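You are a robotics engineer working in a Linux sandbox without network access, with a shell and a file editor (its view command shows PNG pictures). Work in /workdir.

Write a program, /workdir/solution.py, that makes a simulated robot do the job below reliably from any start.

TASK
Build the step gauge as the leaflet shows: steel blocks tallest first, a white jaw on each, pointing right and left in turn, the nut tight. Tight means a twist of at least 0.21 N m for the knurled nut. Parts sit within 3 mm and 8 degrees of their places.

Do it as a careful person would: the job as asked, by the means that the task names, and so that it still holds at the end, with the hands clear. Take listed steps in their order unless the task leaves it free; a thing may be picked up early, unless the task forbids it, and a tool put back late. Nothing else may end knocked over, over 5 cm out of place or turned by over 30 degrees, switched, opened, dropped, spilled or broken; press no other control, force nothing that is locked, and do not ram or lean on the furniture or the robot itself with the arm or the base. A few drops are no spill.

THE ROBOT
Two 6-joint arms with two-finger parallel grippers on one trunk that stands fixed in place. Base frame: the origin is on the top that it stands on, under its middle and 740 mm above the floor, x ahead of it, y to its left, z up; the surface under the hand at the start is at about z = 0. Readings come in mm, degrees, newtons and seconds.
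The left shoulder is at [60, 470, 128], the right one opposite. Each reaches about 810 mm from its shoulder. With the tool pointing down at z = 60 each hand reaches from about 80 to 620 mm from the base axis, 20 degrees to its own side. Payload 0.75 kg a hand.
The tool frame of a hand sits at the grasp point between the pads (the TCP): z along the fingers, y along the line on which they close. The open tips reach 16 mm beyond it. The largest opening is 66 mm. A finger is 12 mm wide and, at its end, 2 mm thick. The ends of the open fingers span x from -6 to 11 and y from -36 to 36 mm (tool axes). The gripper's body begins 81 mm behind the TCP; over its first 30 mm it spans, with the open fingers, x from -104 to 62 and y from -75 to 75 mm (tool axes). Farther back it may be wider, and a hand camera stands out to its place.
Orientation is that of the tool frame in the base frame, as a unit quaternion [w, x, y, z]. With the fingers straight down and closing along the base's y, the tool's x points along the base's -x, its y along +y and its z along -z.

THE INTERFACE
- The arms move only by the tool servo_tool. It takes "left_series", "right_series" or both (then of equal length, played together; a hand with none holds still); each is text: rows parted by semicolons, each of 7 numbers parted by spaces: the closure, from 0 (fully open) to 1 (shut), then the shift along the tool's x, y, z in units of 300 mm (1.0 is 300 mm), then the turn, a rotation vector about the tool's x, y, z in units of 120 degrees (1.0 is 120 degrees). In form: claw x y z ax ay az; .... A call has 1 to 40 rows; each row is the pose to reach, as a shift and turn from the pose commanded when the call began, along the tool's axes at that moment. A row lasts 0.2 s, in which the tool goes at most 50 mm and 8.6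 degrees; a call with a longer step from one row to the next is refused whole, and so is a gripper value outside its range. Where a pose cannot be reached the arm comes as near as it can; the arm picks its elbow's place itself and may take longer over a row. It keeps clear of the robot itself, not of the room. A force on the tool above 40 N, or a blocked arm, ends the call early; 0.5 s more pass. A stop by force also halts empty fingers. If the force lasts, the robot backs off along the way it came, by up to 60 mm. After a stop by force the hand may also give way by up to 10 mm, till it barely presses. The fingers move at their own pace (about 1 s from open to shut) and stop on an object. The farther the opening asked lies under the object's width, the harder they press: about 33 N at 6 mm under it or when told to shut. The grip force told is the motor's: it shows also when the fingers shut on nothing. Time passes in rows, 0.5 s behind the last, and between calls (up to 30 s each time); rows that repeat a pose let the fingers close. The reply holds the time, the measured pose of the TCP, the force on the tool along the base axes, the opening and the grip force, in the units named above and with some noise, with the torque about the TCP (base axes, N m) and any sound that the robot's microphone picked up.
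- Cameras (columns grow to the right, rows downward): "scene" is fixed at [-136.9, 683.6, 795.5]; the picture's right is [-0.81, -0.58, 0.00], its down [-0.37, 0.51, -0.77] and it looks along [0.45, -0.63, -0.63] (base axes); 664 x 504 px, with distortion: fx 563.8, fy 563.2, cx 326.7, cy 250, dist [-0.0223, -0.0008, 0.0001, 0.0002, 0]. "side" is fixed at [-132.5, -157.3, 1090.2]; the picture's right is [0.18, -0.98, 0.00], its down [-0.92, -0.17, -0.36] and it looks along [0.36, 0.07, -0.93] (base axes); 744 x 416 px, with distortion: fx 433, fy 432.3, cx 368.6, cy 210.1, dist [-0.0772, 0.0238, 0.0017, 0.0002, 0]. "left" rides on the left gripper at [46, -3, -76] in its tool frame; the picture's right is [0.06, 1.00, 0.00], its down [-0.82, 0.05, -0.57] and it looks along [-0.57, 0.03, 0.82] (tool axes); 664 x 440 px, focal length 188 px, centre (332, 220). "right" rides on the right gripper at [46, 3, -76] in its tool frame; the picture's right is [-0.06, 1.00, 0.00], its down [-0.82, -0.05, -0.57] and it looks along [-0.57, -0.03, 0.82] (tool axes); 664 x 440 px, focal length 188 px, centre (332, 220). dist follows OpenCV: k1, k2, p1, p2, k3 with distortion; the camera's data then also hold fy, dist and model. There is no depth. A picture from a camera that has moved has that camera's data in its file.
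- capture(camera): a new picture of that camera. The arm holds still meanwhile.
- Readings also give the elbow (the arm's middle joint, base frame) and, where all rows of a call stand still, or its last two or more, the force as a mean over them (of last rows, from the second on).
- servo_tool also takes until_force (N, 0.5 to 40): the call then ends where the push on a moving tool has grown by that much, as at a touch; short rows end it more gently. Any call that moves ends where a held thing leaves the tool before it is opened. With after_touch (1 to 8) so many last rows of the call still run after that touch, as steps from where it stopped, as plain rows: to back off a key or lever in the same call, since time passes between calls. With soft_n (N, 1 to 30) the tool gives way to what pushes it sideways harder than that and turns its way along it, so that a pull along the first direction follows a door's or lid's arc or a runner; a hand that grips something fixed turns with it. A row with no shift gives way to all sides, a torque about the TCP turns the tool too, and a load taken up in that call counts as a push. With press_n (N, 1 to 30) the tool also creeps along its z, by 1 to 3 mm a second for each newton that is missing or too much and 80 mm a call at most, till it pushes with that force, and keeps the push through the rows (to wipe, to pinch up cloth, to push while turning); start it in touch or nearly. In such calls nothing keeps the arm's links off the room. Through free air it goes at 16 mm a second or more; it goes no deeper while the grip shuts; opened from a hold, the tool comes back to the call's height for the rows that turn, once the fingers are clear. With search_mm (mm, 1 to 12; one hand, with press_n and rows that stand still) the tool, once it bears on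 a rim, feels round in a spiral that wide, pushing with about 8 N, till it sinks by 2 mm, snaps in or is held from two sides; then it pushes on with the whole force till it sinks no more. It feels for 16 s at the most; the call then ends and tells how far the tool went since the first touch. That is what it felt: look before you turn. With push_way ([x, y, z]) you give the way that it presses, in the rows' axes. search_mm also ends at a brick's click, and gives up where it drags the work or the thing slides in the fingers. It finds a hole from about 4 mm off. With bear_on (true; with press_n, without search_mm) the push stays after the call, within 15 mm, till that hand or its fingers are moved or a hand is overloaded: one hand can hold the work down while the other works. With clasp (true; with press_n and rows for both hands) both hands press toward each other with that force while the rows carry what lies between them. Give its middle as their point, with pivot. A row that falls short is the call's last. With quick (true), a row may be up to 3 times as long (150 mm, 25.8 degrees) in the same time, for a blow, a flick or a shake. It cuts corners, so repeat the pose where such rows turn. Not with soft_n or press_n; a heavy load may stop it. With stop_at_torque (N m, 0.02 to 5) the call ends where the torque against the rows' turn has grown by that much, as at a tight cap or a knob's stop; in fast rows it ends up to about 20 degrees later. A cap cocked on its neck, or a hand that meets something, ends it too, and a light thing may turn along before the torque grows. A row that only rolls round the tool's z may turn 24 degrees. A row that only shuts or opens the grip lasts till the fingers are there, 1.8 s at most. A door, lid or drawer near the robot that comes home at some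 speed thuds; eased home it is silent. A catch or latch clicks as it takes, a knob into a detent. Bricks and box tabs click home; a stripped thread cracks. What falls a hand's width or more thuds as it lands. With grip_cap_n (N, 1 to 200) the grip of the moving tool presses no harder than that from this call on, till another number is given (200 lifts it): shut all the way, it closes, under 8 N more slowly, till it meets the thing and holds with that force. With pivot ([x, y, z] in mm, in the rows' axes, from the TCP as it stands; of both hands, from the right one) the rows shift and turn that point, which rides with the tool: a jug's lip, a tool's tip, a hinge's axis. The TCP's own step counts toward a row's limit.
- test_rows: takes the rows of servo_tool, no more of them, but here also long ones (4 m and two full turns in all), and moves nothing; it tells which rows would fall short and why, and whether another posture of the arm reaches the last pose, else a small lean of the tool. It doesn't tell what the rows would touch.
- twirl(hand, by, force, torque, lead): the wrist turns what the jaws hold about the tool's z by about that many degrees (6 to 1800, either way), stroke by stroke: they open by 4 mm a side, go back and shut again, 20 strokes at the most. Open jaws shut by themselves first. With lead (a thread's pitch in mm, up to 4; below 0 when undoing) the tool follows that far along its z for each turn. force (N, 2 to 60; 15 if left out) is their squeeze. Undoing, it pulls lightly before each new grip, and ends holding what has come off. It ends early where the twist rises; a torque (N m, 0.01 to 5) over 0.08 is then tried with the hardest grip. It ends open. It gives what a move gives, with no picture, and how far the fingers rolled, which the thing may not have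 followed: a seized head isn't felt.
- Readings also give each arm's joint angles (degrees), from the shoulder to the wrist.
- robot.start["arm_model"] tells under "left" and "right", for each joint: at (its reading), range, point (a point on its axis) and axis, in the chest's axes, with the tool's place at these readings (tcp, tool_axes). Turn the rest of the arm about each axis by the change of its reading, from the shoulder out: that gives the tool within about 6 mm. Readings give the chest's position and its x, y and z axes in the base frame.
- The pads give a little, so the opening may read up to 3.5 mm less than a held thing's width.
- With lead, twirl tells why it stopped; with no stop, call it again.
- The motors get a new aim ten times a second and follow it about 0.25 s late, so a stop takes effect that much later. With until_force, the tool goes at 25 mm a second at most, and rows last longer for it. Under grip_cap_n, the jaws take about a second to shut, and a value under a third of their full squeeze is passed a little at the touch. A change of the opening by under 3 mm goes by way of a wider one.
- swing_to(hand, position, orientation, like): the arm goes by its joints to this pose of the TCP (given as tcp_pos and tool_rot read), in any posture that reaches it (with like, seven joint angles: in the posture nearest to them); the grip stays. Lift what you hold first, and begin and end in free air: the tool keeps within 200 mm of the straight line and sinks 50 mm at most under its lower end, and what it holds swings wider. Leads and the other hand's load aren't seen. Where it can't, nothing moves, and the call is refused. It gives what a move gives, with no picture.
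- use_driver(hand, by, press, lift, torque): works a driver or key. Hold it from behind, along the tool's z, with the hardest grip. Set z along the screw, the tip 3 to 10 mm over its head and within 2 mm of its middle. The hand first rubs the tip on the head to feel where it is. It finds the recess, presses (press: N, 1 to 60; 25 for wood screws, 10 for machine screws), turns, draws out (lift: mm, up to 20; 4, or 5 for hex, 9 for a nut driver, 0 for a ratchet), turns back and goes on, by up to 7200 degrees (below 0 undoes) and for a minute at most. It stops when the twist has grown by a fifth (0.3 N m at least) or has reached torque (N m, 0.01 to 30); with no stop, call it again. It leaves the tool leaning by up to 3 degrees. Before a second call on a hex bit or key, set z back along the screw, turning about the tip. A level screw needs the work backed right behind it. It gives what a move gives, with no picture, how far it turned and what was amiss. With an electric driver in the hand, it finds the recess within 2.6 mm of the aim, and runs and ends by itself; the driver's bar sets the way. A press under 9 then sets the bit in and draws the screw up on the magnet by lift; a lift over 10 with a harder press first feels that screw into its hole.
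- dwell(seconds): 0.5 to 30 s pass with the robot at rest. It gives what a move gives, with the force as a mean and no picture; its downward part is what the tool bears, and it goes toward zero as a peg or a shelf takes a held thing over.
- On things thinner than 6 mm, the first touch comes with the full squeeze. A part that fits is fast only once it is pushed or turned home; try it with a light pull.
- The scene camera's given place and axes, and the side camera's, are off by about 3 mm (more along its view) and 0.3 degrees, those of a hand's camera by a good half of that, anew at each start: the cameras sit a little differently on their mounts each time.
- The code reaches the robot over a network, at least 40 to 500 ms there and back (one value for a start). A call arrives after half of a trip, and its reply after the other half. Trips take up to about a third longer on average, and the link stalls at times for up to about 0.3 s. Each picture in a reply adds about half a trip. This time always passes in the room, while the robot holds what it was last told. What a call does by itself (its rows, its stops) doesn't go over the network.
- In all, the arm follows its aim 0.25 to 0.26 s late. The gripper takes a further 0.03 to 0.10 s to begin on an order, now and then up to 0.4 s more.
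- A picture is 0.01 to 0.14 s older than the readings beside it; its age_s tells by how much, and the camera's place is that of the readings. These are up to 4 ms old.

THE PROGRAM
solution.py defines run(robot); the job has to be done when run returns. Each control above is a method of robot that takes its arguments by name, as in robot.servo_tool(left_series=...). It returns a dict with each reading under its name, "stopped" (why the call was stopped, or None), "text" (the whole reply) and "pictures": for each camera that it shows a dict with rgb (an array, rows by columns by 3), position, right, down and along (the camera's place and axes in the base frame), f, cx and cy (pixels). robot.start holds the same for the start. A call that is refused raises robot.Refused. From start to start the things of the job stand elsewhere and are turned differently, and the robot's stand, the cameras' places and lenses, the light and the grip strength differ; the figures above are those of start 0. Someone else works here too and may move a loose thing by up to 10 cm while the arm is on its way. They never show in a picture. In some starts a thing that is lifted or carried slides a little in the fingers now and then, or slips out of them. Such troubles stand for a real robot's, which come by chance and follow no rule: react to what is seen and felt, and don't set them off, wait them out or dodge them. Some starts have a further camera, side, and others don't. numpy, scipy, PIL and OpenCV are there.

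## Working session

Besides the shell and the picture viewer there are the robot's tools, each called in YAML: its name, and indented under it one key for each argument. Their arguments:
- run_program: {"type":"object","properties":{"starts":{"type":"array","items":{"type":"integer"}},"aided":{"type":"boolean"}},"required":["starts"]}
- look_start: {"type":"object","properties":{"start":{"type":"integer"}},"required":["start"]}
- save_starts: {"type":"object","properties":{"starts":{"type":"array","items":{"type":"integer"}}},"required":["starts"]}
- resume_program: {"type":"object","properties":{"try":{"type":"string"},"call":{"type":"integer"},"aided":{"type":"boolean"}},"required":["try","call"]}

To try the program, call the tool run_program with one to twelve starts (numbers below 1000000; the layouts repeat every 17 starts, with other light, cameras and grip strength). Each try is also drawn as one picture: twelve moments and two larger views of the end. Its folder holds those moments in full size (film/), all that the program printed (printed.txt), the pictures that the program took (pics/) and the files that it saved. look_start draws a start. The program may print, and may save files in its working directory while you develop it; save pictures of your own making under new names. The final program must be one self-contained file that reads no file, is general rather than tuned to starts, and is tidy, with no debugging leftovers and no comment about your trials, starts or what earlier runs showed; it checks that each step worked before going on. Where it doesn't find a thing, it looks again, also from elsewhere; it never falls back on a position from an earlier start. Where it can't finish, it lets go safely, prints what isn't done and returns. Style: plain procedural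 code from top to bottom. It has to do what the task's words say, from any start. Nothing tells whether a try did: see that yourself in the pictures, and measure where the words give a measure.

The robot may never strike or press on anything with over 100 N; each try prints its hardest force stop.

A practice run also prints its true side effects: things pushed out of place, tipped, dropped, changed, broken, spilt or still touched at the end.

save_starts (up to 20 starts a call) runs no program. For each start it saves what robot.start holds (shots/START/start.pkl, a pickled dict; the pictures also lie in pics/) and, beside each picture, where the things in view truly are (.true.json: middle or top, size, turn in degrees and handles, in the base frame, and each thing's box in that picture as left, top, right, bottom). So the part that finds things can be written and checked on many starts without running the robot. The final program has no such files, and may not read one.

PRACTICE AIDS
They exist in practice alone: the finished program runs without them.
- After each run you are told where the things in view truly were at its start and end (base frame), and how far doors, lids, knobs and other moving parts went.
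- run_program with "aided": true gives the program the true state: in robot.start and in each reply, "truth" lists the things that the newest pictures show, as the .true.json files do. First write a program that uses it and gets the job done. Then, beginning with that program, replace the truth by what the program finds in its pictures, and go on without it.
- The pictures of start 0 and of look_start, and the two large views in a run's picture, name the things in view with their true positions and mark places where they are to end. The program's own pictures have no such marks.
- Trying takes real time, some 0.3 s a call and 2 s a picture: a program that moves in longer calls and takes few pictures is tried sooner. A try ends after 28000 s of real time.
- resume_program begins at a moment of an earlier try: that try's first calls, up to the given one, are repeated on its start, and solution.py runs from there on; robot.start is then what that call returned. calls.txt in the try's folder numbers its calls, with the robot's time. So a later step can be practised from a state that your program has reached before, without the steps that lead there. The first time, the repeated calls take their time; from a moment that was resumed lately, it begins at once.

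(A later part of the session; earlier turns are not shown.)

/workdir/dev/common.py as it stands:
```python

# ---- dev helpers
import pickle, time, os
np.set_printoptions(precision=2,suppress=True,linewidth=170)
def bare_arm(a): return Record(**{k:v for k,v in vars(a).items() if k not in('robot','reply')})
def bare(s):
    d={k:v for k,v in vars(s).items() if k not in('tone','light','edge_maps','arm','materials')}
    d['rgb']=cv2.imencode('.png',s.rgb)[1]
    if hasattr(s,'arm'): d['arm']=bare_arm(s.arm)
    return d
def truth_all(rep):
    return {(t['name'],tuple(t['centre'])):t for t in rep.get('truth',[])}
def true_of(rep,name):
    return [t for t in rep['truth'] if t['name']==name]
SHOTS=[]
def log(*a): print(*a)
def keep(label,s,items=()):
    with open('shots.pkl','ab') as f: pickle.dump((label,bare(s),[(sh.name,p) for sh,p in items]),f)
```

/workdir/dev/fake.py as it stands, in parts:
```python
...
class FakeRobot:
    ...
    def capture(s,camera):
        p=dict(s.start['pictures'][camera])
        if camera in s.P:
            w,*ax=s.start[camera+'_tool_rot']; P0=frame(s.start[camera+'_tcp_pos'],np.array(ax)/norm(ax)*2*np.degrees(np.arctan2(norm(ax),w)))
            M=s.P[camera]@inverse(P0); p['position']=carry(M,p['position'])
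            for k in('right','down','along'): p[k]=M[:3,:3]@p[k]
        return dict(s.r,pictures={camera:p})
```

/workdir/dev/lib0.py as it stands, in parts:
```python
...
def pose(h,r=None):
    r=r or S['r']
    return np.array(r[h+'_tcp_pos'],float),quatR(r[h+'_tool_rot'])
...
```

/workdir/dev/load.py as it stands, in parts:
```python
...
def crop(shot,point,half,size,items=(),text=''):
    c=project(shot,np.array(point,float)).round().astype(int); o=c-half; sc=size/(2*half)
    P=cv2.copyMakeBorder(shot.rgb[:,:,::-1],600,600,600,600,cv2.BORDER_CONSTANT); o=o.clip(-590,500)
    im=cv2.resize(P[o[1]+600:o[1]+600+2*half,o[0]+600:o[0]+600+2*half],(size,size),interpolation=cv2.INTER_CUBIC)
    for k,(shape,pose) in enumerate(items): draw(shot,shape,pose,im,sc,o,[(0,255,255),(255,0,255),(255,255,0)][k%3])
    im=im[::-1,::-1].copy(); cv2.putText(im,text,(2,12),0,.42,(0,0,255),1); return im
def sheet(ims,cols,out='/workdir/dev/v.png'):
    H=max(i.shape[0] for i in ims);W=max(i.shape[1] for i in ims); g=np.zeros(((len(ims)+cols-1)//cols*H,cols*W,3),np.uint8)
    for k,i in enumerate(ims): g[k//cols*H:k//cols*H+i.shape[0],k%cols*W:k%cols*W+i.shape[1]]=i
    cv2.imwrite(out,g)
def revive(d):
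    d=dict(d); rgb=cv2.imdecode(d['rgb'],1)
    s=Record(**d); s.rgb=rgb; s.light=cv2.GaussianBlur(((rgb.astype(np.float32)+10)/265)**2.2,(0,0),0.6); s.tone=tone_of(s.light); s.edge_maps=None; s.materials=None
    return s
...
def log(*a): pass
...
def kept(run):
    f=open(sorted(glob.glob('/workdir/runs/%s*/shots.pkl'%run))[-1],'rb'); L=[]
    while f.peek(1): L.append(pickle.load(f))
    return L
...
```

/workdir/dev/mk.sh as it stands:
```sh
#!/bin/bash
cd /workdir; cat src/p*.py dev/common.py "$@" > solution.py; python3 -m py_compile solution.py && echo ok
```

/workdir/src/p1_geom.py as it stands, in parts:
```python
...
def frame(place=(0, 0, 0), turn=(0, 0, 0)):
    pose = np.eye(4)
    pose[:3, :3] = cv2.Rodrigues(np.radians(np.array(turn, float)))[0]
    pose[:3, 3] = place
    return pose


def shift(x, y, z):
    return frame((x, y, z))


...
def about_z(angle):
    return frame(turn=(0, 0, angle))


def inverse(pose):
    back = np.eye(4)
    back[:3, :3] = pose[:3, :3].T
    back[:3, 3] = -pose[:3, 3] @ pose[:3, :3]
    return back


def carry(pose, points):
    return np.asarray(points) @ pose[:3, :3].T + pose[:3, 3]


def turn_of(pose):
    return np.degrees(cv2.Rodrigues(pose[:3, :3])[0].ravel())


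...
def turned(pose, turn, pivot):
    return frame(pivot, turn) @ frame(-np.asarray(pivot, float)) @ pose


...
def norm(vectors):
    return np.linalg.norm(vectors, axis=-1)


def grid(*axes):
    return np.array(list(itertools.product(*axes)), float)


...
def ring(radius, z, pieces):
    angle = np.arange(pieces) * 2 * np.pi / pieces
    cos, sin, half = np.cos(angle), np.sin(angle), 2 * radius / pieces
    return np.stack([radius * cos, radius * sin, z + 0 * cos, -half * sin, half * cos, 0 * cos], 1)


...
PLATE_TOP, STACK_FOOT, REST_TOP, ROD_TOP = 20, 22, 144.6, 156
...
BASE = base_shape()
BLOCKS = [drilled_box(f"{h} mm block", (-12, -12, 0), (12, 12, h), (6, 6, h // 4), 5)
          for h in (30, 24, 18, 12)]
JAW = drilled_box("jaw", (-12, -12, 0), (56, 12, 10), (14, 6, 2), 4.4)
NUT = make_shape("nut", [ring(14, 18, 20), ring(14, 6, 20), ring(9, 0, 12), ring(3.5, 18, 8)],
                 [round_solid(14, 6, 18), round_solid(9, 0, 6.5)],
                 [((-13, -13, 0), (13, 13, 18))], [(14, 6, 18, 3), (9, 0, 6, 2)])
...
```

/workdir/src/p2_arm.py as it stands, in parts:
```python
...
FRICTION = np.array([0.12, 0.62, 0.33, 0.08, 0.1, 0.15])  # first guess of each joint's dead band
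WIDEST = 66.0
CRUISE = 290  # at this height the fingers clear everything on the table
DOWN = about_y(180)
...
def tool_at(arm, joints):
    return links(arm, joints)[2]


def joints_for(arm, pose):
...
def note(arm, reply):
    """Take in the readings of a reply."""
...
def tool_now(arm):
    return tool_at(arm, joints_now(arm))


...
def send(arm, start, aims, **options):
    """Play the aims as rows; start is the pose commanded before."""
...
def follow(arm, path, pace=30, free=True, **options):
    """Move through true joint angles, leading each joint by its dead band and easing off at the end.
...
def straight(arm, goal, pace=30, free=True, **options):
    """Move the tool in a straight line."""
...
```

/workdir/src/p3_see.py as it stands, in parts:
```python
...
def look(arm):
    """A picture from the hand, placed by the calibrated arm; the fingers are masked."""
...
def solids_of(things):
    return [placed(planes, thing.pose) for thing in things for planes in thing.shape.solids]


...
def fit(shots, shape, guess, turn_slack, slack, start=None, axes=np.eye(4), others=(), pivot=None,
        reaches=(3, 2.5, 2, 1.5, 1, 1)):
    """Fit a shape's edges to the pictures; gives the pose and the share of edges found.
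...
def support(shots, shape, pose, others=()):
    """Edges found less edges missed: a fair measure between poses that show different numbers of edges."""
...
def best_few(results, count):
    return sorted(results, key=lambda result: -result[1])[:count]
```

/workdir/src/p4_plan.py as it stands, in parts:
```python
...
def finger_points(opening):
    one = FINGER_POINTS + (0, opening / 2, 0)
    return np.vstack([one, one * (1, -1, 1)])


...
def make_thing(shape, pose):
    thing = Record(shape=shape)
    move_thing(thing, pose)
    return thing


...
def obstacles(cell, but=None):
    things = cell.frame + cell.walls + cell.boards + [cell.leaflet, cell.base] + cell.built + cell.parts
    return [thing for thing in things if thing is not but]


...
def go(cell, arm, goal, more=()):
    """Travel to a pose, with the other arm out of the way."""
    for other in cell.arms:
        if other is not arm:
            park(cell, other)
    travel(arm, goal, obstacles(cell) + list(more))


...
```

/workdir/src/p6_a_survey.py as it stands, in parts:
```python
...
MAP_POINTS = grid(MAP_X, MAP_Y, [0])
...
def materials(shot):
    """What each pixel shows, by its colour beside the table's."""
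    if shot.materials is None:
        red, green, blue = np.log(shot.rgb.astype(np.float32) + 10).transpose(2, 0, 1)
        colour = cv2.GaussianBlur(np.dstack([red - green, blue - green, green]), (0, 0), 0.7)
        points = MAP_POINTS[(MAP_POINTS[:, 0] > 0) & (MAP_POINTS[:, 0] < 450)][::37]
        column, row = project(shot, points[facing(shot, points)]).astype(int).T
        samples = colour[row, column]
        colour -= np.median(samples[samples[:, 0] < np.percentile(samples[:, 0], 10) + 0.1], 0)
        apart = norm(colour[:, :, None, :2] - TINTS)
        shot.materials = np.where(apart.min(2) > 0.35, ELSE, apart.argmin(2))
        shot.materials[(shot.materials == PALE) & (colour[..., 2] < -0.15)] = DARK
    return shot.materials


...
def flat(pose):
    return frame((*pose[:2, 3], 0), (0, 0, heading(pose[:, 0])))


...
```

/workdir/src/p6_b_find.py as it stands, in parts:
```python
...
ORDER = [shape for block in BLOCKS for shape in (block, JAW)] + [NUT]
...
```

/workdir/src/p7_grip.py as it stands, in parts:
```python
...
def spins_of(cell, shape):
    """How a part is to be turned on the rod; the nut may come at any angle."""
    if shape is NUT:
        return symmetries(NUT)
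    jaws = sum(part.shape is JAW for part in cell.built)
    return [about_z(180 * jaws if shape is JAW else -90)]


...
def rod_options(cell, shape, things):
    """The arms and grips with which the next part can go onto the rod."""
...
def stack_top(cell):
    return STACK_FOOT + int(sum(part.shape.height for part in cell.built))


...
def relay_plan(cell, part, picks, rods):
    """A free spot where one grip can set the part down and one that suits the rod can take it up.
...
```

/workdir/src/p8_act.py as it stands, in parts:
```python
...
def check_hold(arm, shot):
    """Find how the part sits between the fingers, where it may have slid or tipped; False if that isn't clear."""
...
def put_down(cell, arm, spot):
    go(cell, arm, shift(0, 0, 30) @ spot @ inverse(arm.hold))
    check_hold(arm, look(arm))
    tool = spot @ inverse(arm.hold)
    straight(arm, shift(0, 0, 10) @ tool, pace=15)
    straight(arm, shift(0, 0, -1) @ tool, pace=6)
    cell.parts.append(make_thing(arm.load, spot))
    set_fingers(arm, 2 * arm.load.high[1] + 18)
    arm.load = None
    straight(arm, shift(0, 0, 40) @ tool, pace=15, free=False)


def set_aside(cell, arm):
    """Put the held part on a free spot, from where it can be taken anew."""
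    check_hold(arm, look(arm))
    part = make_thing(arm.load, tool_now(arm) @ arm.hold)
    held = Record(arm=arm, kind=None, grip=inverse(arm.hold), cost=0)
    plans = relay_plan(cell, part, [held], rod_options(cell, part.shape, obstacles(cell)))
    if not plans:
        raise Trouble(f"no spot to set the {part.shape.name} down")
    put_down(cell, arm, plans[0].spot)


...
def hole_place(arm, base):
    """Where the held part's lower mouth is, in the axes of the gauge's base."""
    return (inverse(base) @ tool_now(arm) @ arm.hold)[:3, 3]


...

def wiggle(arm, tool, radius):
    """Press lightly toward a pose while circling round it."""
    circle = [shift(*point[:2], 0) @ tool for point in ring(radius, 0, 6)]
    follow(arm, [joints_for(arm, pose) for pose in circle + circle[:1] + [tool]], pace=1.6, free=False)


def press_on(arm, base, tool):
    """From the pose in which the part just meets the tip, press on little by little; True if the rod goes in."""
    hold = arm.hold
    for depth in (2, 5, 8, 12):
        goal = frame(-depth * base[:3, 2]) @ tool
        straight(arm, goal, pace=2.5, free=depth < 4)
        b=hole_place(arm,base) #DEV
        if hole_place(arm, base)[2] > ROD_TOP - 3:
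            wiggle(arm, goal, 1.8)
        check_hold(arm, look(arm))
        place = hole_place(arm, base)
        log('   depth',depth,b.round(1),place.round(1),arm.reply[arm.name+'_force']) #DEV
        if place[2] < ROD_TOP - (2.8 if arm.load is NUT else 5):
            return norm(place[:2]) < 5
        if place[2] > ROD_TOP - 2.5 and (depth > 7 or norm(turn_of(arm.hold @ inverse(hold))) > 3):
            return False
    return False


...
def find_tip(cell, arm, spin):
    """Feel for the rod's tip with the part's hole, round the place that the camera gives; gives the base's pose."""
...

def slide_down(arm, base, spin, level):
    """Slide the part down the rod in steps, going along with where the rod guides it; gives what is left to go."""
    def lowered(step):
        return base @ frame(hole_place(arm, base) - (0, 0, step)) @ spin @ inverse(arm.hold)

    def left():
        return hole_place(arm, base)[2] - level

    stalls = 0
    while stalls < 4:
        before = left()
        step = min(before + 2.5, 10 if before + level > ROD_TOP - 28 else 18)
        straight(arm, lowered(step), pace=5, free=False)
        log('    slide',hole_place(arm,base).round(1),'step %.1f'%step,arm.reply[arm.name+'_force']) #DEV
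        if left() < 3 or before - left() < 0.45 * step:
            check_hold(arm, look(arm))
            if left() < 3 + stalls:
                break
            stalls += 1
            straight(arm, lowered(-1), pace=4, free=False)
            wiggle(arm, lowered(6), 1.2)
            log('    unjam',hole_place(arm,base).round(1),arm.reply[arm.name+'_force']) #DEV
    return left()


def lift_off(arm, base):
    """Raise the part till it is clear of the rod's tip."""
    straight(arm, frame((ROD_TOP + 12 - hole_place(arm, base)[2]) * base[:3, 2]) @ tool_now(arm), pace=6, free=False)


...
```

View /workdir/dev/v.png

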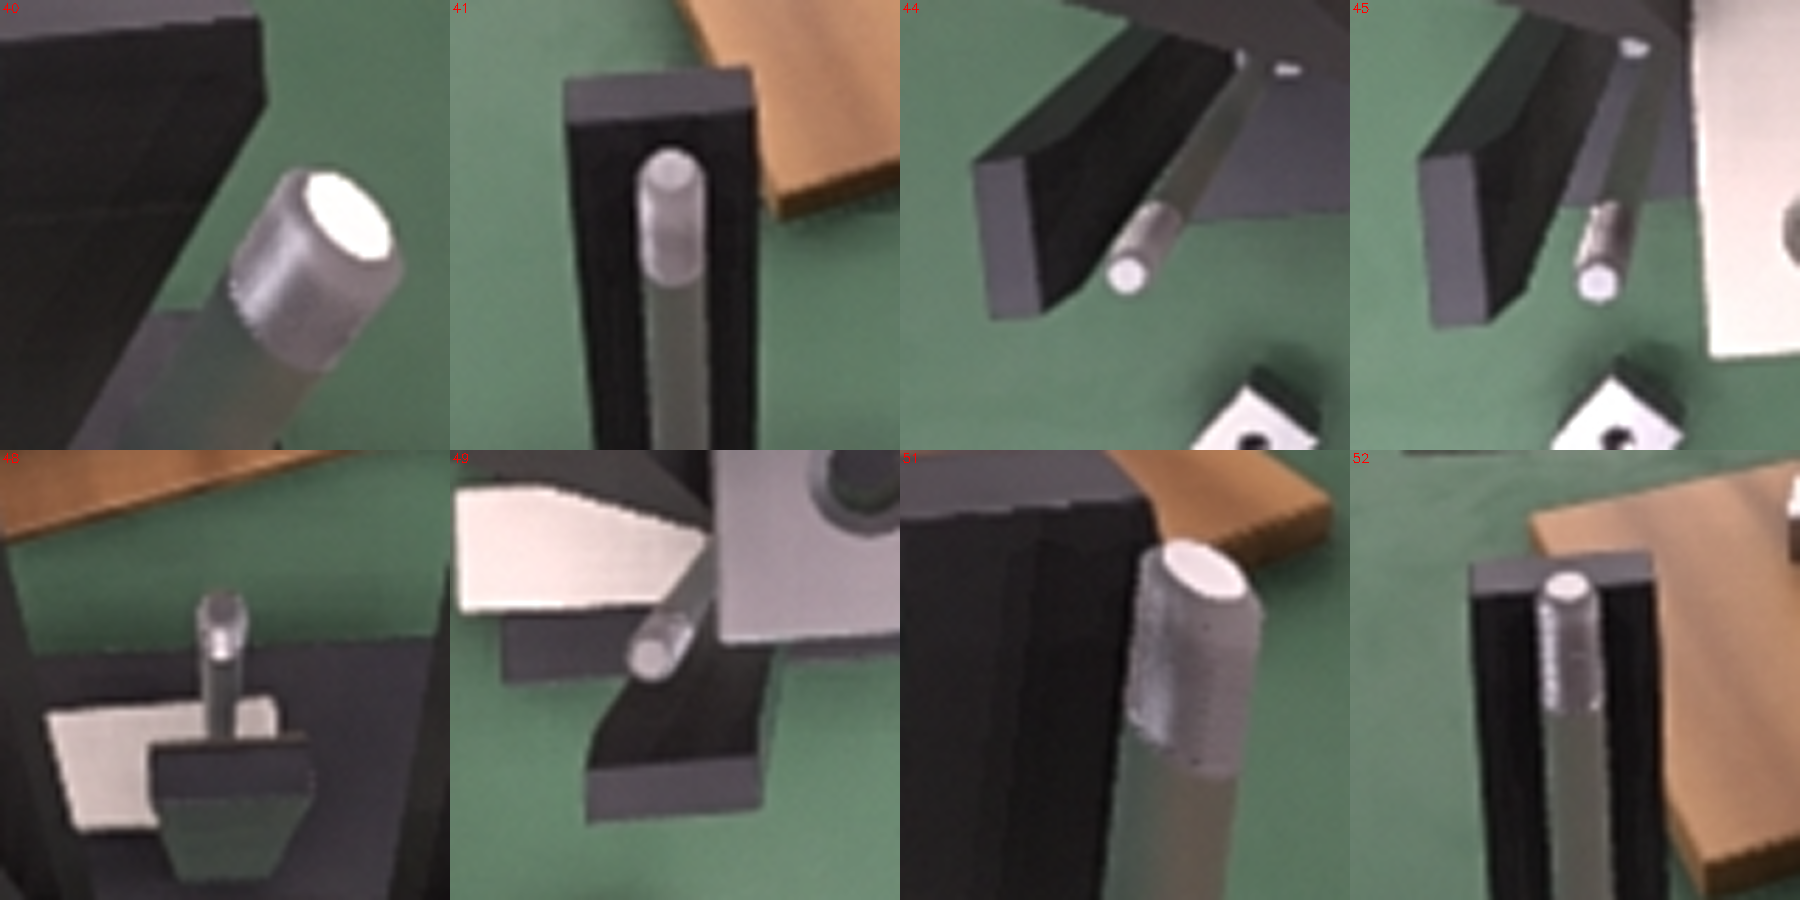

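```bash
cd /workdir && grep "miss" runs/027_start51/printed.txt; grep -n -A22 "PLAN t666" runs/027_start51/printed.txt | cut -c1-100 | tail -16; cat > dev/t_jam.py <<'E'
def run(robot):
    arm=Record(robot=robot,name='right',shoulder=np.array([60.,-470,128]),offsets=np.zeros(6),opening=0,friction=FRICTION,camera=None,load=None,hold=None)
    note(arm,robot.dwell(seconds=0.5)); arm.goal=arm.read
    T0=tool_now(arm); R=about_z(-7); hole=T0[:3,3]+T0[:3,2]*15
    def tr(): 
        p=robot.capture(camera='right'); return [(t['centre'],t['yaw'],t['tilt']) for t in p['truth'] if t['name'][:6] in('twenty',) or 'base' in t['name']]
    def rel(): return ((tool_now(arm)-T0)[:3,3]@R[:3,:3]).round(1)
    print(tr(),arm.read)
    for dx,dy,a,b,c in [(0,-1,0,0,0),(0,-2,0,0,0),(0,-3.5,0,0,0),(-1.5,-1.5,0,0,0),(1.5,-1.5,0,0,0),(0,-1.5,2,0,0),(0,-1.5,-2,0,0),(0,-1.5,0,2,0),(0,-1.5,0,-2,0),(0,-1.5,0,0,3),(0,-1.5,0,0,-3),(0,-1.5,0,0,0)]:
        G=frame(carry(R,(dx,dy,0)))@turned(T0,carry(R,(a,b,c)),hole)
        straight(arm,shift(0,0,6)@G,pace=4,free=False); r0=rel()
        straight(arm,shift(0,0,-7)@G,pace=4,free=False)
        print((dx,dy,a,b,c),r0,rel(),np.array(arm.reply['right_force']),tr())
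E
dev/mk.sh dev/t_jam.py
```

```text
  miss [0.3 1.2 1.3 0.8 1.6 4.9 2.4 0.9 3.3 0.8] moved [-8.22 -5.44] [ 0.9 -0.4  0.4 -2.8  0.3  0.2] [-1.2 -0.1 -0.   1.3  2.1 -2.6]
89-   tip at [ 0.8 -1.4  2.9]
90-   aim [0 0] above [ -0.1   0.4 158.3]
91-   hold 0.76 [ 0.   0.1 -0.1] tip -0.0 w 23.5
92-   depth 2 [  0.5   0.9 155.2] [ -0.4  -0.6 154.3] [-1.4, -0.7, -2.9]
93-   hold 0.77 [ 0.1 -0.  -0. ] tip -0.0 w 23.5
94-   depth 5 [  0.2  -0.  154.2] [  0.4  -0.8 152.8] [-0.8, -2.6, -0.2]
95-   hold 0.77 [ 0.  0. -0.] tip 0.0 w 23.5
96-   depth 8 [  0.2  -0.9 149.7] [ -0.   -0.7 150.1] [0.8, -0.8, 2.0]
97-    slide [  0.5  -1.3 142.4] step 10.0 [-1.0, -2.5, -0.5]
98-    slide [  0.6   1.1 142.3] step 10.0 [-1.6, -4.0, 8.3]
99-   hold 0.77 [-0.  -0.1  0.3] tip 0.1 w 23.5
100-    unjam [  0.4  -0.6 141.9] [-0.7, -2.3, 2.7]
101-    slide [  0.4   1.6 142.1] step 10.0 [-2.1, -5.8, 6.2]
102-   hold 0.78 [ 0.   0.  -0.1] tip -0.0 w 23.5
103-    unjam [  0.3  -0.8 142. ] [0.0, -0.8, -0.8]
104-    slide [  0.4   1.6 142.3] step 10.0 [-3.0, -5.0, 7.9]
ok
```

resume_program:
  try: "runs/027_start51"
  call: 298
  aided: true

```text
start 51: the program ran to its end; ended at 794 s after 38 calls; force stops 0; side effects: sg block1 is still touched; picture: runs/028_start51/film.png
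truly, at the start (base frame, mm): step gauge base middle [249.0, -37.0, 78.0], turned -7.0 degrees; thirty millimetre block middle [367.0, 75.0, 27.0], turned 154.0 degrees; ceramic jaw middle [173.0, -325.0, 5.0], turned -32.0 degrees; twenty-four millimetre block middle [158.0, 200.0, 12.0], turned -124.0 degrees; ceramic jaw middle [215.0, -188.0, 21.0], turned 85.0 degrees; eighteen millimetre block middle [368.0, 168.0, 21.0], turned 152.0 degrees; ceramic jaw middle [379.0, -325.0, 5.0], turned -138.0 degrees; twelve millimetre block middle [125.0, 5.0, 6.0], turned -142.0 degrees; ceramic jaw middle [357.0, -179.0, 17.0], turned -26.0 degrees; knurled nut middle [246.0, -401.0, 9.0], turned -143.0 degrees; block board middle [353.0, 146.0, 6.0], turned -83.0 degrees; jaw board middle [256.0, -177.0, 8.0], turned -84.0 degrees
truly, at the end (base frame, mm): step gauge base middle [249.0, -37.0, 78.0], turned -7.0 degrees; thirty millimetre block middle [249.0, -37.0, 37.0], turned 174.0 degrees; ceramic jaw middle [271.0, -40.0, 56.0], turned -8.0 degrees; twenty-four millimetre block middle [249.0, -37.0, 141.0], turned -96.0 degrees; ceramic jaw middle [215.0, -188.0, 21.0], turned 85.0 degrees; eighteen millimetre block middle [368.0, 168.0, 21.0], turned 152.0 degrees; ceramic jaw middle [379.0, -325.0, 5.0], turned -138.0 degrees; twelve millimetre block middle [125.0, 5.0, 6.0], turned -142.0 degrees; ceramic jaw middle [357.0, -179.0, 17.0], turned -26.0 degrees; knurled nut middle [246.0, -401.0, 9.0], turned -143.0 degrees; jaw board middle [256.0, -177.0, 8.0], turned -84.0 degrees; block board middle [353.0, 146.0, 6.0], turned -83.0 degrees; step gauge leaflet middle [564.0, -121.0, 133.0], turned -91.0 degrees
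[([249.0, -36.0, 79.0], -7.0, 1), ([250.0, -35.0, 155.0], -96.0, 5)] [ 62.36   2.74 106.99  17.45  37.36 148.72]
(0, -1, 0, 0, 0) [-0.1 -2.3 -0.3] [ 0.1 -1.4 -5.1] [-3.1 -7.2  7.8] [([249.0, -37.0, 78.0], -7.0, 0), ([249.0, -37.0, 150.0], -97.0, 4)]
(0, -2, 0, 0, 0) [-0.1 -3.  -2.4] [  0.2  -2.1 -11.4] [0.4 3.2 2.4] [([249.0, -37.0, 78.0], -7.0, 0), ([249.0, -37.0, 143.0], -96.0, 3)]
(0, -3.5, 0, 0, 0) [-0.1 -3.8 -5.9] [-0.2 -2.4 -8.8] [0.5 3.4 0.7] [([249.0, -37.0, 78.0], -7.0, 0), ([249.0, -37.0, 146.0], -97.0, 3)]
(-1.5, -1.5, 0, 0, 0) [-0.5 -2.2 -3.2] [ -0.3  -2.  -13.4] [ 0.8  1.1 -0.3] [([249.0, -37.0, 78.0], -7.0, 0), ([249.0, -37.0, 141.0], -97.0, 2)]
(1.5, -1.5, 0, 0, 0) [ 0.5 -2.3 -4.3] [  0.3  -2.3 -10.1] [-1.2 -0.8  0.5] [([249.0, -37.0, 78.0], -7.0, 0), ([249.0, -37.0, 145.0], -96.0, 3)]
(0, -1.5, 2, 0, 0) [ 0.2 -3.  -7.8] [ 0.1 -2.6 -9. ] [-2.4 -1.7  0.9] [([249.0, -37.0, 78.0], -7.0, 0), ([249.0, -37.0, 146.0], -96.0, 3)]
(0, -1.5, -2, 0, 0) [-0.1 -2.8 -4.2] [ -0.2  -1.8 -12.3] [ 0.7  1.4 -1. ] [([249.0, -37.0, 78.0], -7.0, 0), ([249.0, -37.0, 142.0], -97.0, 1)]
(0, -1.5, 0, 2, 0) [ 0.6 -2.5 -4.2] [  0.3  -2.6 -13.9] [ 1.3  2.1 -1.3] [([249.0, -37.0, 78.0], -7.0, 0), ([249.0, -37.0, 141.0], -96.0, 2)]
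(0, -1.5, 0, -2, 0) [-0.6 -1.8 -2.9] [ -0.8  -2.3 -13.8] [ 0.9  1.9 -1.8] [([249.0, -37.0, 78.0], -7.0, 0), ([249.0, -37.0, 141.0], -97.0, 2)]
(0, -1.5, 0, 0, 3) [ 0.6 -3.3 -2.9] [  0.7  -2.6 -11.1] [0.2 0.3 2.1] [([249.0, -37.0, 78.0], -7.0, 0), ([249.0, -37.0, 144.0], -93.0, 1)]
(0, -1.5, 0, 0, -3) [-0.7 -2.1 -6.5] [ -1.1  -2.3 -13. ] [ 0.2  1.5 -0.7] [([249.0, -37.0, 78.0], -7.0, 0), ([249.0, -38.0, 142.0], -100.0, 0)]
(0, -1.5, 0, 0, 0) [ 0.1 -2.5 -4.5] [  0.4  -2.2 -14. ] [ 0.8  0.9 -0.9] [([249.0, -37.0, 78.0], -7.0, 0), ([249.0, -37.0, 141.0], -96.0, 0)]
```

```bash
cd /workdir && cat > dev/tilt1.py <<'E'
exec(open('/workdir/dev/load.py').read())
S={s.name:s for s in BLOCKS+[JAW,NUT,BASE]}
L=kept(sys.argv[1]); ims=[]
for k,(l,d,items) in enumerate(L):
    if l!='hover': continue
    s=revive(d); (n,P),(_,B)=items; sh=S[n]; oth=solids_of([Record(shape=sh,pose=P)])
    R=[fit([s],BASE,B,4,10,start=turned(B,t,carry(B,(0,0,140))),others=oth,pivot=(0,0,120),reaches=(4,3,3,2,2,1.5,1,1)) for t in grid((-3,0,3),(-3,0,3),[0])]
    B2,sc=best_few(R,1)[0]
    R=[fit([s],sh,P,(1,8,1),(5,1,5),start=turned(P,s.tool[:3,1]*t,carry(P,sh.middle)),axes=s.tool,reaches=(3,2,1.5,1,1,1)) for t in (-8,-4,0,4,8)]
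    P2,sp=max(R,key=lambda r:support([s],sh,r[0]))
    print(k,n[:3],'base %.2f->%.2f'%(fit([s],BASE,B,.01,.01,others=oth,reaches=(1,))[1],sc),(turn_of(B2@inverse(B))@B[:3,:3]).round(1),'abs',(turn_of(B2@inverse(flat(B2)))@B[:3,:3]).round(1)[:2],'part %.2f'%sp,(turn_of(P2@inverse(P))@s.tool[:3,:3]).round(1),np.array([(turn_of(r[0]@inverse(P))@s.tool[:3,1]) for r in R]).round(1),s.read.round())
    if str(k) in sys.argv[2:]: ims.append(crop(s,carry(P,sh.middle),75,600,[(sh,P),(sh,P2)],str(k)))
if ims: sheet(ims,3)
E
OMP_NUM_THREADS=1 python3 dev/tilt1.py 027_start51 48 49 41
```

```text
40 30  base 0.69->0.69 [-0.  0. -0.] abs [-0.1  0.4] part 0.82 [-0.1 -0.  -0.1] [-0. -0. -0.  0. -0.] [ 73.  10.  88.   5.  51. -11.]
41 30  base 0.86->0.87 [ 0. -0.  0.] abs [-0.   0.1] part 0.87 [-0.1  0.   0. ] [ 0.  0.  0. -0.  0.] [ 64.   6.  94.  11.  51. -22.]
44 jaw base 0.80->0.81 [0.2 0.  0.2] abs [1.2 0.2] part 0.83 [-0.4 -0.7  0.2] [-0.7 -0.7 -0.7 -0.7 -0.7] [ 46.  32.  61.  34. 111.  61.]
45 jaw base 0.82->0.83 [0.1 0.  0.1] abs [0.7 0.1] part 0.85 [-0.3 -0.1  0.1] [-0.1 -0.1 -0.1 -0.1 -0.1] [ 48.  37.  54.  34. 111.  64.]
48 24  base 0.75->0.76 [ 0.  -0.1  0.1] abs [ 0.4 -0.4] part 0.76 [-0.   0.  -0.1] [0.  0.  0.  3.7 3.5] [ 65.  12.  86.  10.  52. 160.]
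49 24  base 0.79->0.79 [-0.  -0.   0.1] abs [-0.3 -0.4] part 0.76 [ 0.1  0.  -0.1] [0.  0.  0.  2.9 3.3] [ 66.  -3. 106.  11.  47. 159.]
51 24  base 0.78->0.78 [-0.   0.  -0.2] abs [0.2 0.1] part 0.78 [-0.1 -0.   0.3] [-0.  0. -0. -0. -0.] [ 71.   1. 106.  17.  29. -23.]
52 24  base 0.76->0.77 [-0.   0.  -0.1] abs [ 0.2 -0.1] part 0.79 [-0.1  0.   0. ] [0. 0. 0. 0. 0.] [ 61.  -3. 110.  28.  33. -39.]
55 jaw base 0.69->0.71 [-0.  0. -0.] abs [0.1 0.4] part 0.84 [ 0.   0.  -0.1] [-3.3  0.   0.   0.   7.7] [-81.  18.  77.  34.  76. -79.]
56 jaw base 0.74->0.75 [ 0.  -0.1 -0. ] abs [-0.2  0.4] part 0.82 [ 0. -0. -0.] [-3.4 -0.  -0.  -0.   8.9] [-84.  40.  41.  34.  90. -73.]
59 18  base 0.60->0.69 [-3.1 -0.9  0.2] abs [-3.1 -1. ] part 0.84 [-0.  -0.   0.2] [-0. -0. -0. -0. -0.] [ 59.   9.  95.  28.  36. -40.]
60 18  base 0.60->0.63 [-0.7 -0.8  2.1] abs [-0.4 -0.8] part 0.84 [-0.   0.   0.1] [0. 0. 0. 0. 0.] [ 61.  -2. 109.  27.  32. -39.]
63 jaw base 0.67->0.68 [ 0.   0.  -0.2] abs [0.5 0.1] part 0.86 [-0.5 -0.   0.1] [-4.1 -0.  -0.  -0.   2.6] [  62.   46.   30.   21.  110. -103.]
64 jaw base 0.66->0.68 [ 0.4  0.4 -1.6] abs [0.3 0.2] part 0.86 [-0.4 -0.   0.2] [-0. -0. -0. -0. -0.] [  56.   22.   68.   18.   98. -114.]
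67 12  base 0.58->0.58 [ 0.   0.1 -0. ] abs [0.2 0.2] part 0.86 [0. 0. 0.] [-0.  0.  0.  0. -0.] [ 73.  10.  87.   2.  63. -10.]
68 12  base 0.45->0.55 [-0.5  3.9 -0.4] abs [-0.4  3.5] part 0.82 [0. 0. 0.] [0. 0. 0. 0. 0.] [ 67.  15.  77.   4.  68. -16.]
71 jaw base 0.56->0.62 [-1.1 -1.5  0.3] abs [-1.3 -2.6] part 0.84 [ 0.2  0.  -0.1] [ 0.  -1.7  0.   0.   0. ] [ 73.  34.  45. -11.  96.  80.]
72 jaw base 0.59->0.59 [0.1 0.  0.1] abs [-0.1 -0.4] part 0.82 [-0.  -0.1 -0. ] [ 1.5 -0.1  1.5  1.5  1.7] [ 72.  15.  74. -11.  87.  81.]
75 nut base 0.60->0.60 [-1.3 -0.2 -0.2] abs [-1.4  0.3] part 0.80 [ 0.1  0.4 -0. ] [-5.7 -5.7  0.4  0.4  0.4] [ 64.  13.  80.  -1.  85. -27.]
76 nut base 0.44->0.46 [-3.1 -3.7 -0. ] abs [-2.6 -3.5] part 0.78 [ 0.1  0.  -0. ] [ 0. -0.  0. -0.  0.] [ 69.  29.  53.  -1.  95. -23.]
```

View /workdir/dev/v.png

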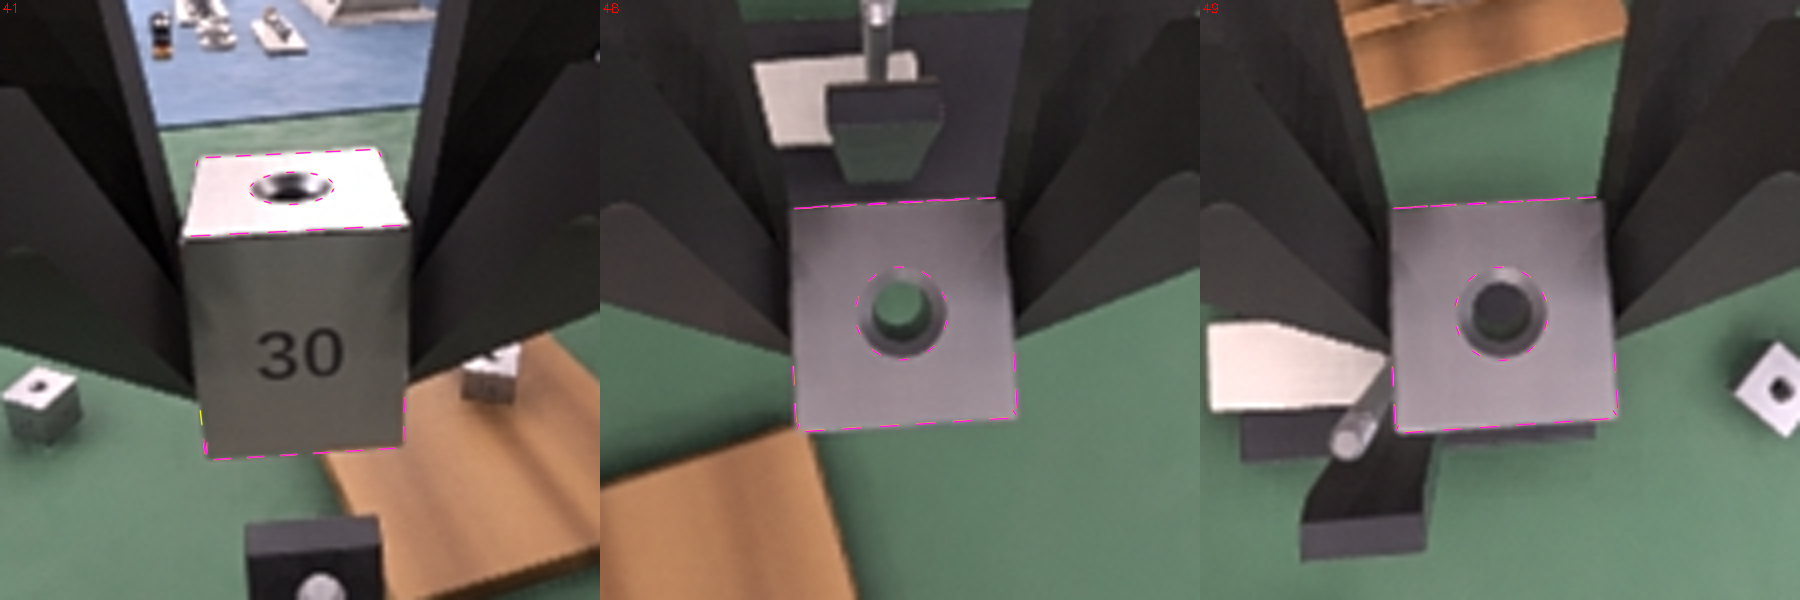

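```bash
cd /workdir && cat > dev/t_jam.py <<'E'
def run(robot):
    arm=Record(robot=robot,name='right',shoulder=np.array([60.,-470,128]),offsets=np.zeros(6),opening=0,friction=FRICTION,camera=None,load=None,hold=None)
    note(arm,robot.dwell(seconds=0.5)); q0=arm.read.copy(); rng=np.random.default_rng(0); D=[];T=[]; last=q0
    for k in range(30):
        q=q0+rng.uniform(-1,1,6)*(.4,.5,.4,1,.8,2)+(0,-.5,0,0,0,0)
        send(arm,tool_at(arm,last),[tool_at(arm,q)]*5); last=q
        P=tool_at(arm,arm.read); J=np.array([np.r_[(tool_at(arm,arm.read+.01*e)-P)[:3,3]/1000/np.radians(.01),turn_of(tool_at(arm,arm.read+.01*e)@inverse(P))/.01] for e in np.eye(6)])
        D.append(np.radians(arm.read-q)); T.append(J@np.r_[arm.reply['right_force'],arm.reply['right_moment']])
    D=np.array(D);T=np.array(T)
    for i in range(6): print(i,np.polyfit(D[:,i],T[:,i],1).round(1),np.corrcoef(D[:,i],T[:,i])[0,1].round(2),np.degrees(D[:,i].std()).round(2))
E
dev/mk.sh dev/t_jam.py
```

```text
ok
```

resume_program:
  try: "runs/027_start51"
  call: 298
  aided: true

```text
start 51: the program ran to its end; ended at 793 s after 31 calls; force stops 0; side effects: sg block1 is still touched; picture: runs/029_start51/film.png
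truly, at the start (base frame, mm): step gauge base middle [249.0, -37.0, 78.0], turned -7.0 degrees; thirty millimetre block middle [367.0, 75.0, 27.0], turned 154.0 degrees; ceramic jaw middle [173.0, -325.0, 5.0], turned -32.0 degrees; twenty-four millimetre block middle [158.0, 200.0, 12.0], turned -124.0 degrees; ceramic jaw middle [215.0, -188.0, 21.0], turned 85.0 degrees; eighteen millimetre block middle [368.0, 168.0, 21.0], turned 152.0 degrees; ceramic jaw middle [379.0, -325.0, 5.0], turned -138.0 degrees; twelve millimetre block middle [125.0, 5.0, 6.0], turned -142.0 degrees; ceramic jaw middle [357.0, -179.0, 17.0], turned -26.0 degrees; knurled nut middle [246.0, -401.0, 9.0], turned -143.0 degrees; block board middle [353.0, 146.0, 6.0], turned -83.0 degrees; jaw board middle [256.0, -177.0, 8.0], turned -84.0 degrees
truly, at the end (base frame, mm): step gauge base middle [249.0, -37.0, 78.0], turned -7.0 degrees; thirty millimetre block middle [249.0, -36.0, 37.0], turned 174.0 degrees; ceramic jaw middle [271.0, -39.0, 56.0], turned -7.0 degrees; twenty-four millimetre block middle [249.0, -37.0, 151.0], turned -97.0 degrees; ceramic jaw middle [215.0, -188.0, 21.0], turned 85.0 degrees; eighteen millimetre block middle [368.0, 168.0, 21.0], turned 152.0 degrees; ceramic jaw middle [379.0, -325.0, 5.0], turned -138.0 degrees; twelve millimetre block middle [125.0, 5.0, 6.0], turned -142.0 degrees; ceramic jaw middle [357.0, -179.0, 17.0], turned -26.0 degrees; knurled nut middle [246.0, -401.0, 9.0], turned -143.0 degrees; jaw board middle [256.0, -177.0, 8.0], turned -84.0 degrees; block board middle [353.0, 146.0, 6.0], turned -83.0 degrees; step gauge leaflet middle [564.0, -121.0, 133.0], turned -91.0 degrees
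0 [77.4  0.1] 0.73 0.25
1 [128.6  -0.9] 0.64 0.28
2 [250.8  -1.6] 0.78 0.23
3 [20.1 -0.1] 0.68 0.36
4 [79.1  0.8] 0.66 0.32
5 [ 1.3 -0. ] 0.13 0.29
```

```bash
cd /workdir && python3 - <<'E'
def sub(f,a,b,n=1):
    s=open(f).read(); assert s.count(a)>=1,(f,a); open(f,'w').write(s.replace(a,b) if n==0 else s.replace(a,b,n))
sub('src/p2_arm.py','''WIDEST = 66.0
''','''STIFFNESS = np.array([70, 220, 230, 18, 60, 10])  # N m per radian
WIDEST = 66.0
''')
f='src/p8_act.py'
s=open(f).read()
a=s.index('def wiggle'); b=s.index('def press_on')
s=s[:a]+'''def bearing(arm, tool, force):
    """The joint angles to aim for so that the held part, kept at this pose by what is under it, presses straight down."""
    joints = joints_for(arm, tool)
    rises = [(tool_at(arm, joints + step) @ arm.hold - tool @ arm.hold)[2, 3] for step in np.eye(6)]
    return joints - force * np.degrees(np.degrees(rises) / 1000 / STIFFNESS)


def wiggle(arm, tool, radius, force=0):
    """Move to and fro across a pose in several directions, pressing down lightly."""
    star = [shift(*point[:2], 0) @ tool for point in ring(radius, 0, 5)[[0, 2, 4, 1, 3, 0]]]
    follow(arm, [bearing(arm, pose, force) for pose in [tool] + star + [tool]], pace=2, free=False)


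'''+s[b:]
a=s.index('def slide_down'); b=s.index('def lift_off')
s=s[:a]+'''def slide_down(arm, base, spin, level):
    """Slide the part down the rod in steps, going along with where the rod guides it; gives what is left to go."""
    def on_axis(left):
        return base @ shift(*axis, level + left) @ spin @ inverse(arm.hold)

    def left():
        return hole_place(arm, base)[2] - level

    axis, stalls = hole_place(arm, base)[:2] / 2, 0
    while stalls < 5:
        before = left()
        step = min(before + 2.5, 8 if before + level > ROD_TOP - 24 else 18)
        straight(arm, on_axis(before - step), pace=5, free=False)
        log('    slide',hole_place(arm,base).round(1),'step %.1f'%step,arm.reply[arm.name+'_force']) #DEV
        if before - left() > 0.7 * step:
            axis = 0.4 * axis + 0.5 * hole_place(arm, base)[:2]
        if left() < 3 or before - left() < 0.4 * step:
            check_hold(arm, look(arm))
            if left() < 3 + stalls:
                break
            stalls += 1
            straight(arm, on_axis(left() + 1), pace=4, free=False)
            wiggle(arm, on_axis(left() - 1), 1 + 0.4 * stalls, 4 + stalls)
            log('    unjam',hole_place(arm,base).round(1),arm.reply[arm.name+'_force'],axis) #DEV
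    return left()


'''+s[b:]
s=s.replace('''    tool = spot @ inverse(arm.hold)
    straight(arm, shift(0, 0, 10) @ tool, pace=15)''','''    tool = spot @ inverse(arm.hold)
    tool[2, 3] += max(0, 1 - carry(tool, finger_points(arm.width))[:, 2].min())
    straight(arm, shift(0, 0, 10) @ tool, pace=15)''')
s=s.replace('''    held = Record(arm=arm, kind=None, grip=inverse(arm.hold), cost=0)
    plans = relay_plan(cell, part, [held], rod_options(cell, part.shape, obstacles(cell)))''','''    grips = [Record(arm=arm, kind=rise, grip=shift(0, 0, rise) @ inverse(arm.hold), cost=rise) for rise in (0, 5, 15)]
    plans = relay_plan(cell, part, grips, rod_options(cell, part.shape, obstacles(cell)))''')
open(f,'w').write(s)
sub('src/p6_a_survey.py','points = MAP_POINTS[(MAP_POINTS[:, 0] > 0) & (MAP_POINTS[:, 0] < 450)][::37]','points = MAP_POINTS[(MAP_POINTS[:, 0] > -30) & (MAP_POINTS[:, 0] < 560)][::37]')
E
cat > dev/findcall.py <<'E'
# findcall.py RUN index... : the call that took a kept shot
exec(open('/workdir/dev/load.py').read())
d=sorted(glob.glob('/workdir/runs/%s*'%sys.argv[1]))[-1]; L=kept(sys.argv[1])
caps=[l.split()[0] for l in open(d+'/calls.txt') if 'capture' in l]; pics=[p for p in sorted(glob.glob(d+'/pics/*.png')) if not p.split('/')[-1].startswith('000')]
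print(len(caps),len(pics))
for k in range(len(L)):
    if (str(k) in sys.argv[2:]) or L[k][0] in sys.argv[2:]:
        rgb=cv2.imdecode(L[k][1]['rgb'],1)[:,:,::-1]
        for c,p in zip(caps,pics):
            im=cv2.imread(p)
            if im.shape==rgb.shape and np.abs(im[::8,::8].astype(int)-rgb[::8,::8]).mean()<.5: print(k,L[k][0],L[k][2][0][0] if L[k][2] else '','call',c); break
E
python3 dev/findcall.py 027_start51 49 72; python3 dev/findcall.py 027_start53 hover | tail -3;  python3 dev/findcall.py 027_start55 hover | head -14; cat runs/027_start52/printed.txt | grep -c patch
```

```text
143 143
49 hover 24 mm block call 282
72 hover jaw call 545
52 hover 24 mm block call 359
54 hover 24 mm block call 411
55 hover 24 mm block call 415
183 183
40 hover 30 mm block call 202
41 hover 30 mm block call 205
44 hover jaw call 247
45 hover jaw call 251
48 hover 24 mm block call 290
49 hover 24 mm block call 293
52 hover jaw call 334
53 hover jaw call 337
55 hover jaw call 389
56 hover jaw call 393
58 hover jaw call 433
59 hover jaw call 436
63 hover 18 mm block call 492
6
```

```bash
cd /workdir && cat > dev/t_ins.py <<'E'
def rebuilt(robot,run,k,count):
    import glob
    f=open(glob.glob('/workdir/runs/%s/shots.pkl'%run)[0],'rb'); L=[]
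    while f.peek(1): L.append(pickle.load(f))
    label,d,items=L[k]; S={s.name:s for s in BLOCKS+[JAW,NUT,BASE]}
    arm=d['arm']; arm.robot=robot; arm.load=S[arm.load.name]; note(arm,robot.dwell(seconds=.5)); arm.goal=arm.read
    base=make_thing(BASE,flat(items[1][1]))
    cell=Record(robot=robot,arms=[arm],frame=[],walls=[],leaflet=base,base=base,boards=[],parts=[],built=[],failed=[],mapped=True,surveys=0)
    for shape in ORDER[:count]: cell.built.append(make_thing(shape,base.pose@shift(0,0,stack_top(cell))@spins_of(cell,shape)[0]))
    return cell,arm
LOG=[]
def log(*a): LOG.append(a)
def keep(*a): pass
def run(robot):
    cell,arm=rebuilt(robot,*CASE); spin=spins_of(cell,arm.load)[0]
    for trial in range(6):
        LOG.clear()
        try: base=find_tip(cell,arm,spin)
        except Trouble as e: print(e); break
        left=slide_down(arm,base,spin,max(122,stack_top(cell)))
        t=[t['tilt'] for t in robot.capture(camera=arm.name)['truth'] if norm(np.array(t['centre'])-tool_now(arm)[:3,3])<45]
        print('trial',trial,'aims',sum('aim' in a[0] for a in LOG),'left %.1f'%left,'tilt',t,' '.join('%s%s%s'%(a[0].strip()[0],np.array(a[1]).round(1) if a[0].strip()[0]=='u' else round(a[1][2]),np.array(a[2]).round() if a[0].strip()[0]=='u' else '') for a in LOG if a[0].strip() in('slide','unjam')).replace('  ',' '))
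        lift_off(arm,base)
E
echo "CASE=('027_start51',49,2)" > /tmp/case.py; dev/mk.sh dev/t_ins.py /tmp/case.py
```

```text
ok
```

resume_program:
  try: "runs/027_start51"
  call: 282
  aided: true

```text
start 51: the program ran to its end; ended at 1078 s after 236 calls; force stops 0; side effects: sg block1 is still touched; picture: runs/030_start51/film.png
truly, at the start (base frame, mm): step gauge base middle [249.0, -37.0, 78.0], turned -7.0 degrees; thirty millimetre block middle [367.0, 75.0, 27.0], turned 154.0 degrees; ceramic jaw middle [173.0, -325.0, 5.0], turned -32.0 degrees; twenty-four millimetre block middle [158.0, 200.0, 12.0], turned -124.0 degrees; ceramic jaw middle [215.0, -188.0, 21.0], turned 85.0 degrees; eighteen millimetre block middle [368.0, 168.0, 21.0], turned 152.0 degrees; ceramic jaw middle [379.0, -325.0, 5.0], turned -138.0 degrees; twelve millimetre block middle [125.0, 5.0, 6.0], turned -142.0 degrees; ceramic jaw middle [357.0, -179.0, 17.0], turned -26.0 degrees; knurled nut middle [246.0, -401.0, 9.0], turned -143.0 degrees; block board middle [353.0, 146.0, 6.0], turned -83.0 degrees; jaw board middle [256.0, -177.0, 8.0], turned -84.0 degrees
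truly, at the end (base frame, mm): step gauge base middle [250.0, -36.0, 78.0], turned -7.0 degrees; thirty millimetre block middle [249.0, -36.0, 37.0], turned 174.0 degrees; ceramic jaw middle [271.0, -39.0, 56.0], turned -7.0 degrees; twenty-four millimetre block middle [249.0, -36.0, 181.0], turned -96.0 degrees; ceramic jaw middle [215.0, -188.0, 21.0], turned 85.0 degrees; eighteen millimetre block middle [368.0, 168.0, 21.0], turned 152.0 degrees; ceramic jaw middle [379.0, -325.0, 5.0], turned -138.0 degrees; twelve millimetre block middle [125.0, 5.0, 6.0], turned -142.0 degrees; ceramic jaw middle [357.0, -179.0, 17.0], turned -26.0 degrees; knurled nut middle [246.0, -401.0, 9.0], turned -143.0 degrees; jaw board middle [256.0, -177.0, 8.0], turned -84.0 degrees; block board middle [353.0, 146.0, 6.0], turned -83.0 degrees; step gauge leaflet middle [564.0, -121.0, 133.0], turned -91.0 degrees
trial 0 aims 3 left 2.8 tilt [2] s142 s139 u[ 0.  -2.7 137.6][4. 6. 1.] s137 u[ -0.2 -3.8 129.3][ 2. 5. -0.] s126
trial 1 aims 2 left -0.8 tilt [1] s141 s136 s132 s121
trial 2 aims 2 left -0.5 tilt [2] s138 s132 s127 s122
trial 3 aims 1 left -0.1 tilt [1] s141 s133 s127 s121
trial 4 aims 1 left -0.3 tilt [1] s144 s138 s132 s121
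trial 5 aims 1 left -1.8 tilt [2] s140 s133 s126 s120
```

```bash
cd /workdir && echo "CASE=('027_start55',53,3)" > /tmp/case.py; dev/mk.sh dev/t_ins.py /tmp/case.py
```

```text
ok
```

resume_program:
  try: "runs/027_start55"
  call: 337
  aided: true

```text
start 55: the program ran to its end; ended at 1126 s after 166 calls; force stops 0; side effects: sg jaw2 is still touched; picture: runs/031_start55/film.png
truly, at the start (base frame, mm): step gauge base middle [151.0, 50.0, 78.0], turned 45.0 degrees; thirty millimetre block middle [321.0, 170.0, 15.0], turned -81.0 degrees; ceramic jaw middle [248.0, -251.0, 15.0], turned 83.0 degrees; twenty-four millimetre block middle [159.0, 262.0, 12.0], turned 152.0 degrees; ceramic jaw middle [261.0, -82.0, 5.0], turned 144.0 degrees; eighteen millimetre block middle [330.0, 368.0, 12.0], turned 167.0 degrees; ceramic jaw middle [357.0, -193.0, 21.0], turned -85.0 degrees; twelve millimetre block middle [282.0, 59.0, 6.0], turned 127.0 degrees; ceramic jaw middle [384.0, -74.0, 5.0], turned 47.0 degrees; knurled nut middle [370.0, -322.0, 9.0], turned 89.0 degrees; jaw board middle [332.0, -195.0, 8.0], turned -85.0 degrees; step gauge leaflet middle [577.0, -48.0, 133.0], turned -90.0 degrees; block board middle [291.0, 275.0, 6.0], turned -106.0 degrees
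truly, at the end (base frame, mm): step gauge base middle [151.0, 50.0, 78.0], turned 45.0 degrees; thirty millimetre block middle [152.0, 50.0, 37.0], turned -45.0 degrees; ceramic jaw middle [248.0, -251.0, 15.0], turned 83.0 degrees; twenty-four millimetre block middle [151.0, 50.0, 74.0], turned -135.0 degrees; ceramic jaw middle [167.0, 65.0, 57.0], turned 45.0 degrees; eighteen millimetre block middle [330.0, 368.0, 12.0], turned 167.0 degrees; ceramic jaw middle [136.0, 35.0, 173.0], turned -135.0 degrees; twelve millimetre block middle [282.0, 59.0, 6.0], turned 127.0 degrees; ceramic jaw middle [384.0, -74.0, 5.0], turned 47.0 degrees; knurled nut middle [370.0, -322.0, 9.0], turned 89.0 degrees; block board middle [291.0, 275.0, 6.0], turned -106.0 degrees; jaw board middle [332.0, -195.0, 8.0], turned -85.0 degrees
trial 0 aims 1 left -0.1 tilt [0] s143 s140 u[ -0.1  0.1 136. ][ 2. 5. -2.] s129 s122
trial 1 aims 1 left -2.0 tilt [0] s145 s139 s134 s128 s120
trial 2 aims 1 left -0.7 tilt [0] s143 s138 s130 s122
trial 3 aims 1 left 1.1 tilt [1] s143 s137 s130 s123
trial 4 aims 1 left -1.0 tilt [1] s145 s142 u[ -0.3 -0.6 137.6][ 2. 6. -2.] s132 s121
trial 5 aims 1 left -0.5 tilt [1] s143 s141 u[ -0.2 -0.5 134.7][ 3. 6. -4.] s130 s122
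```

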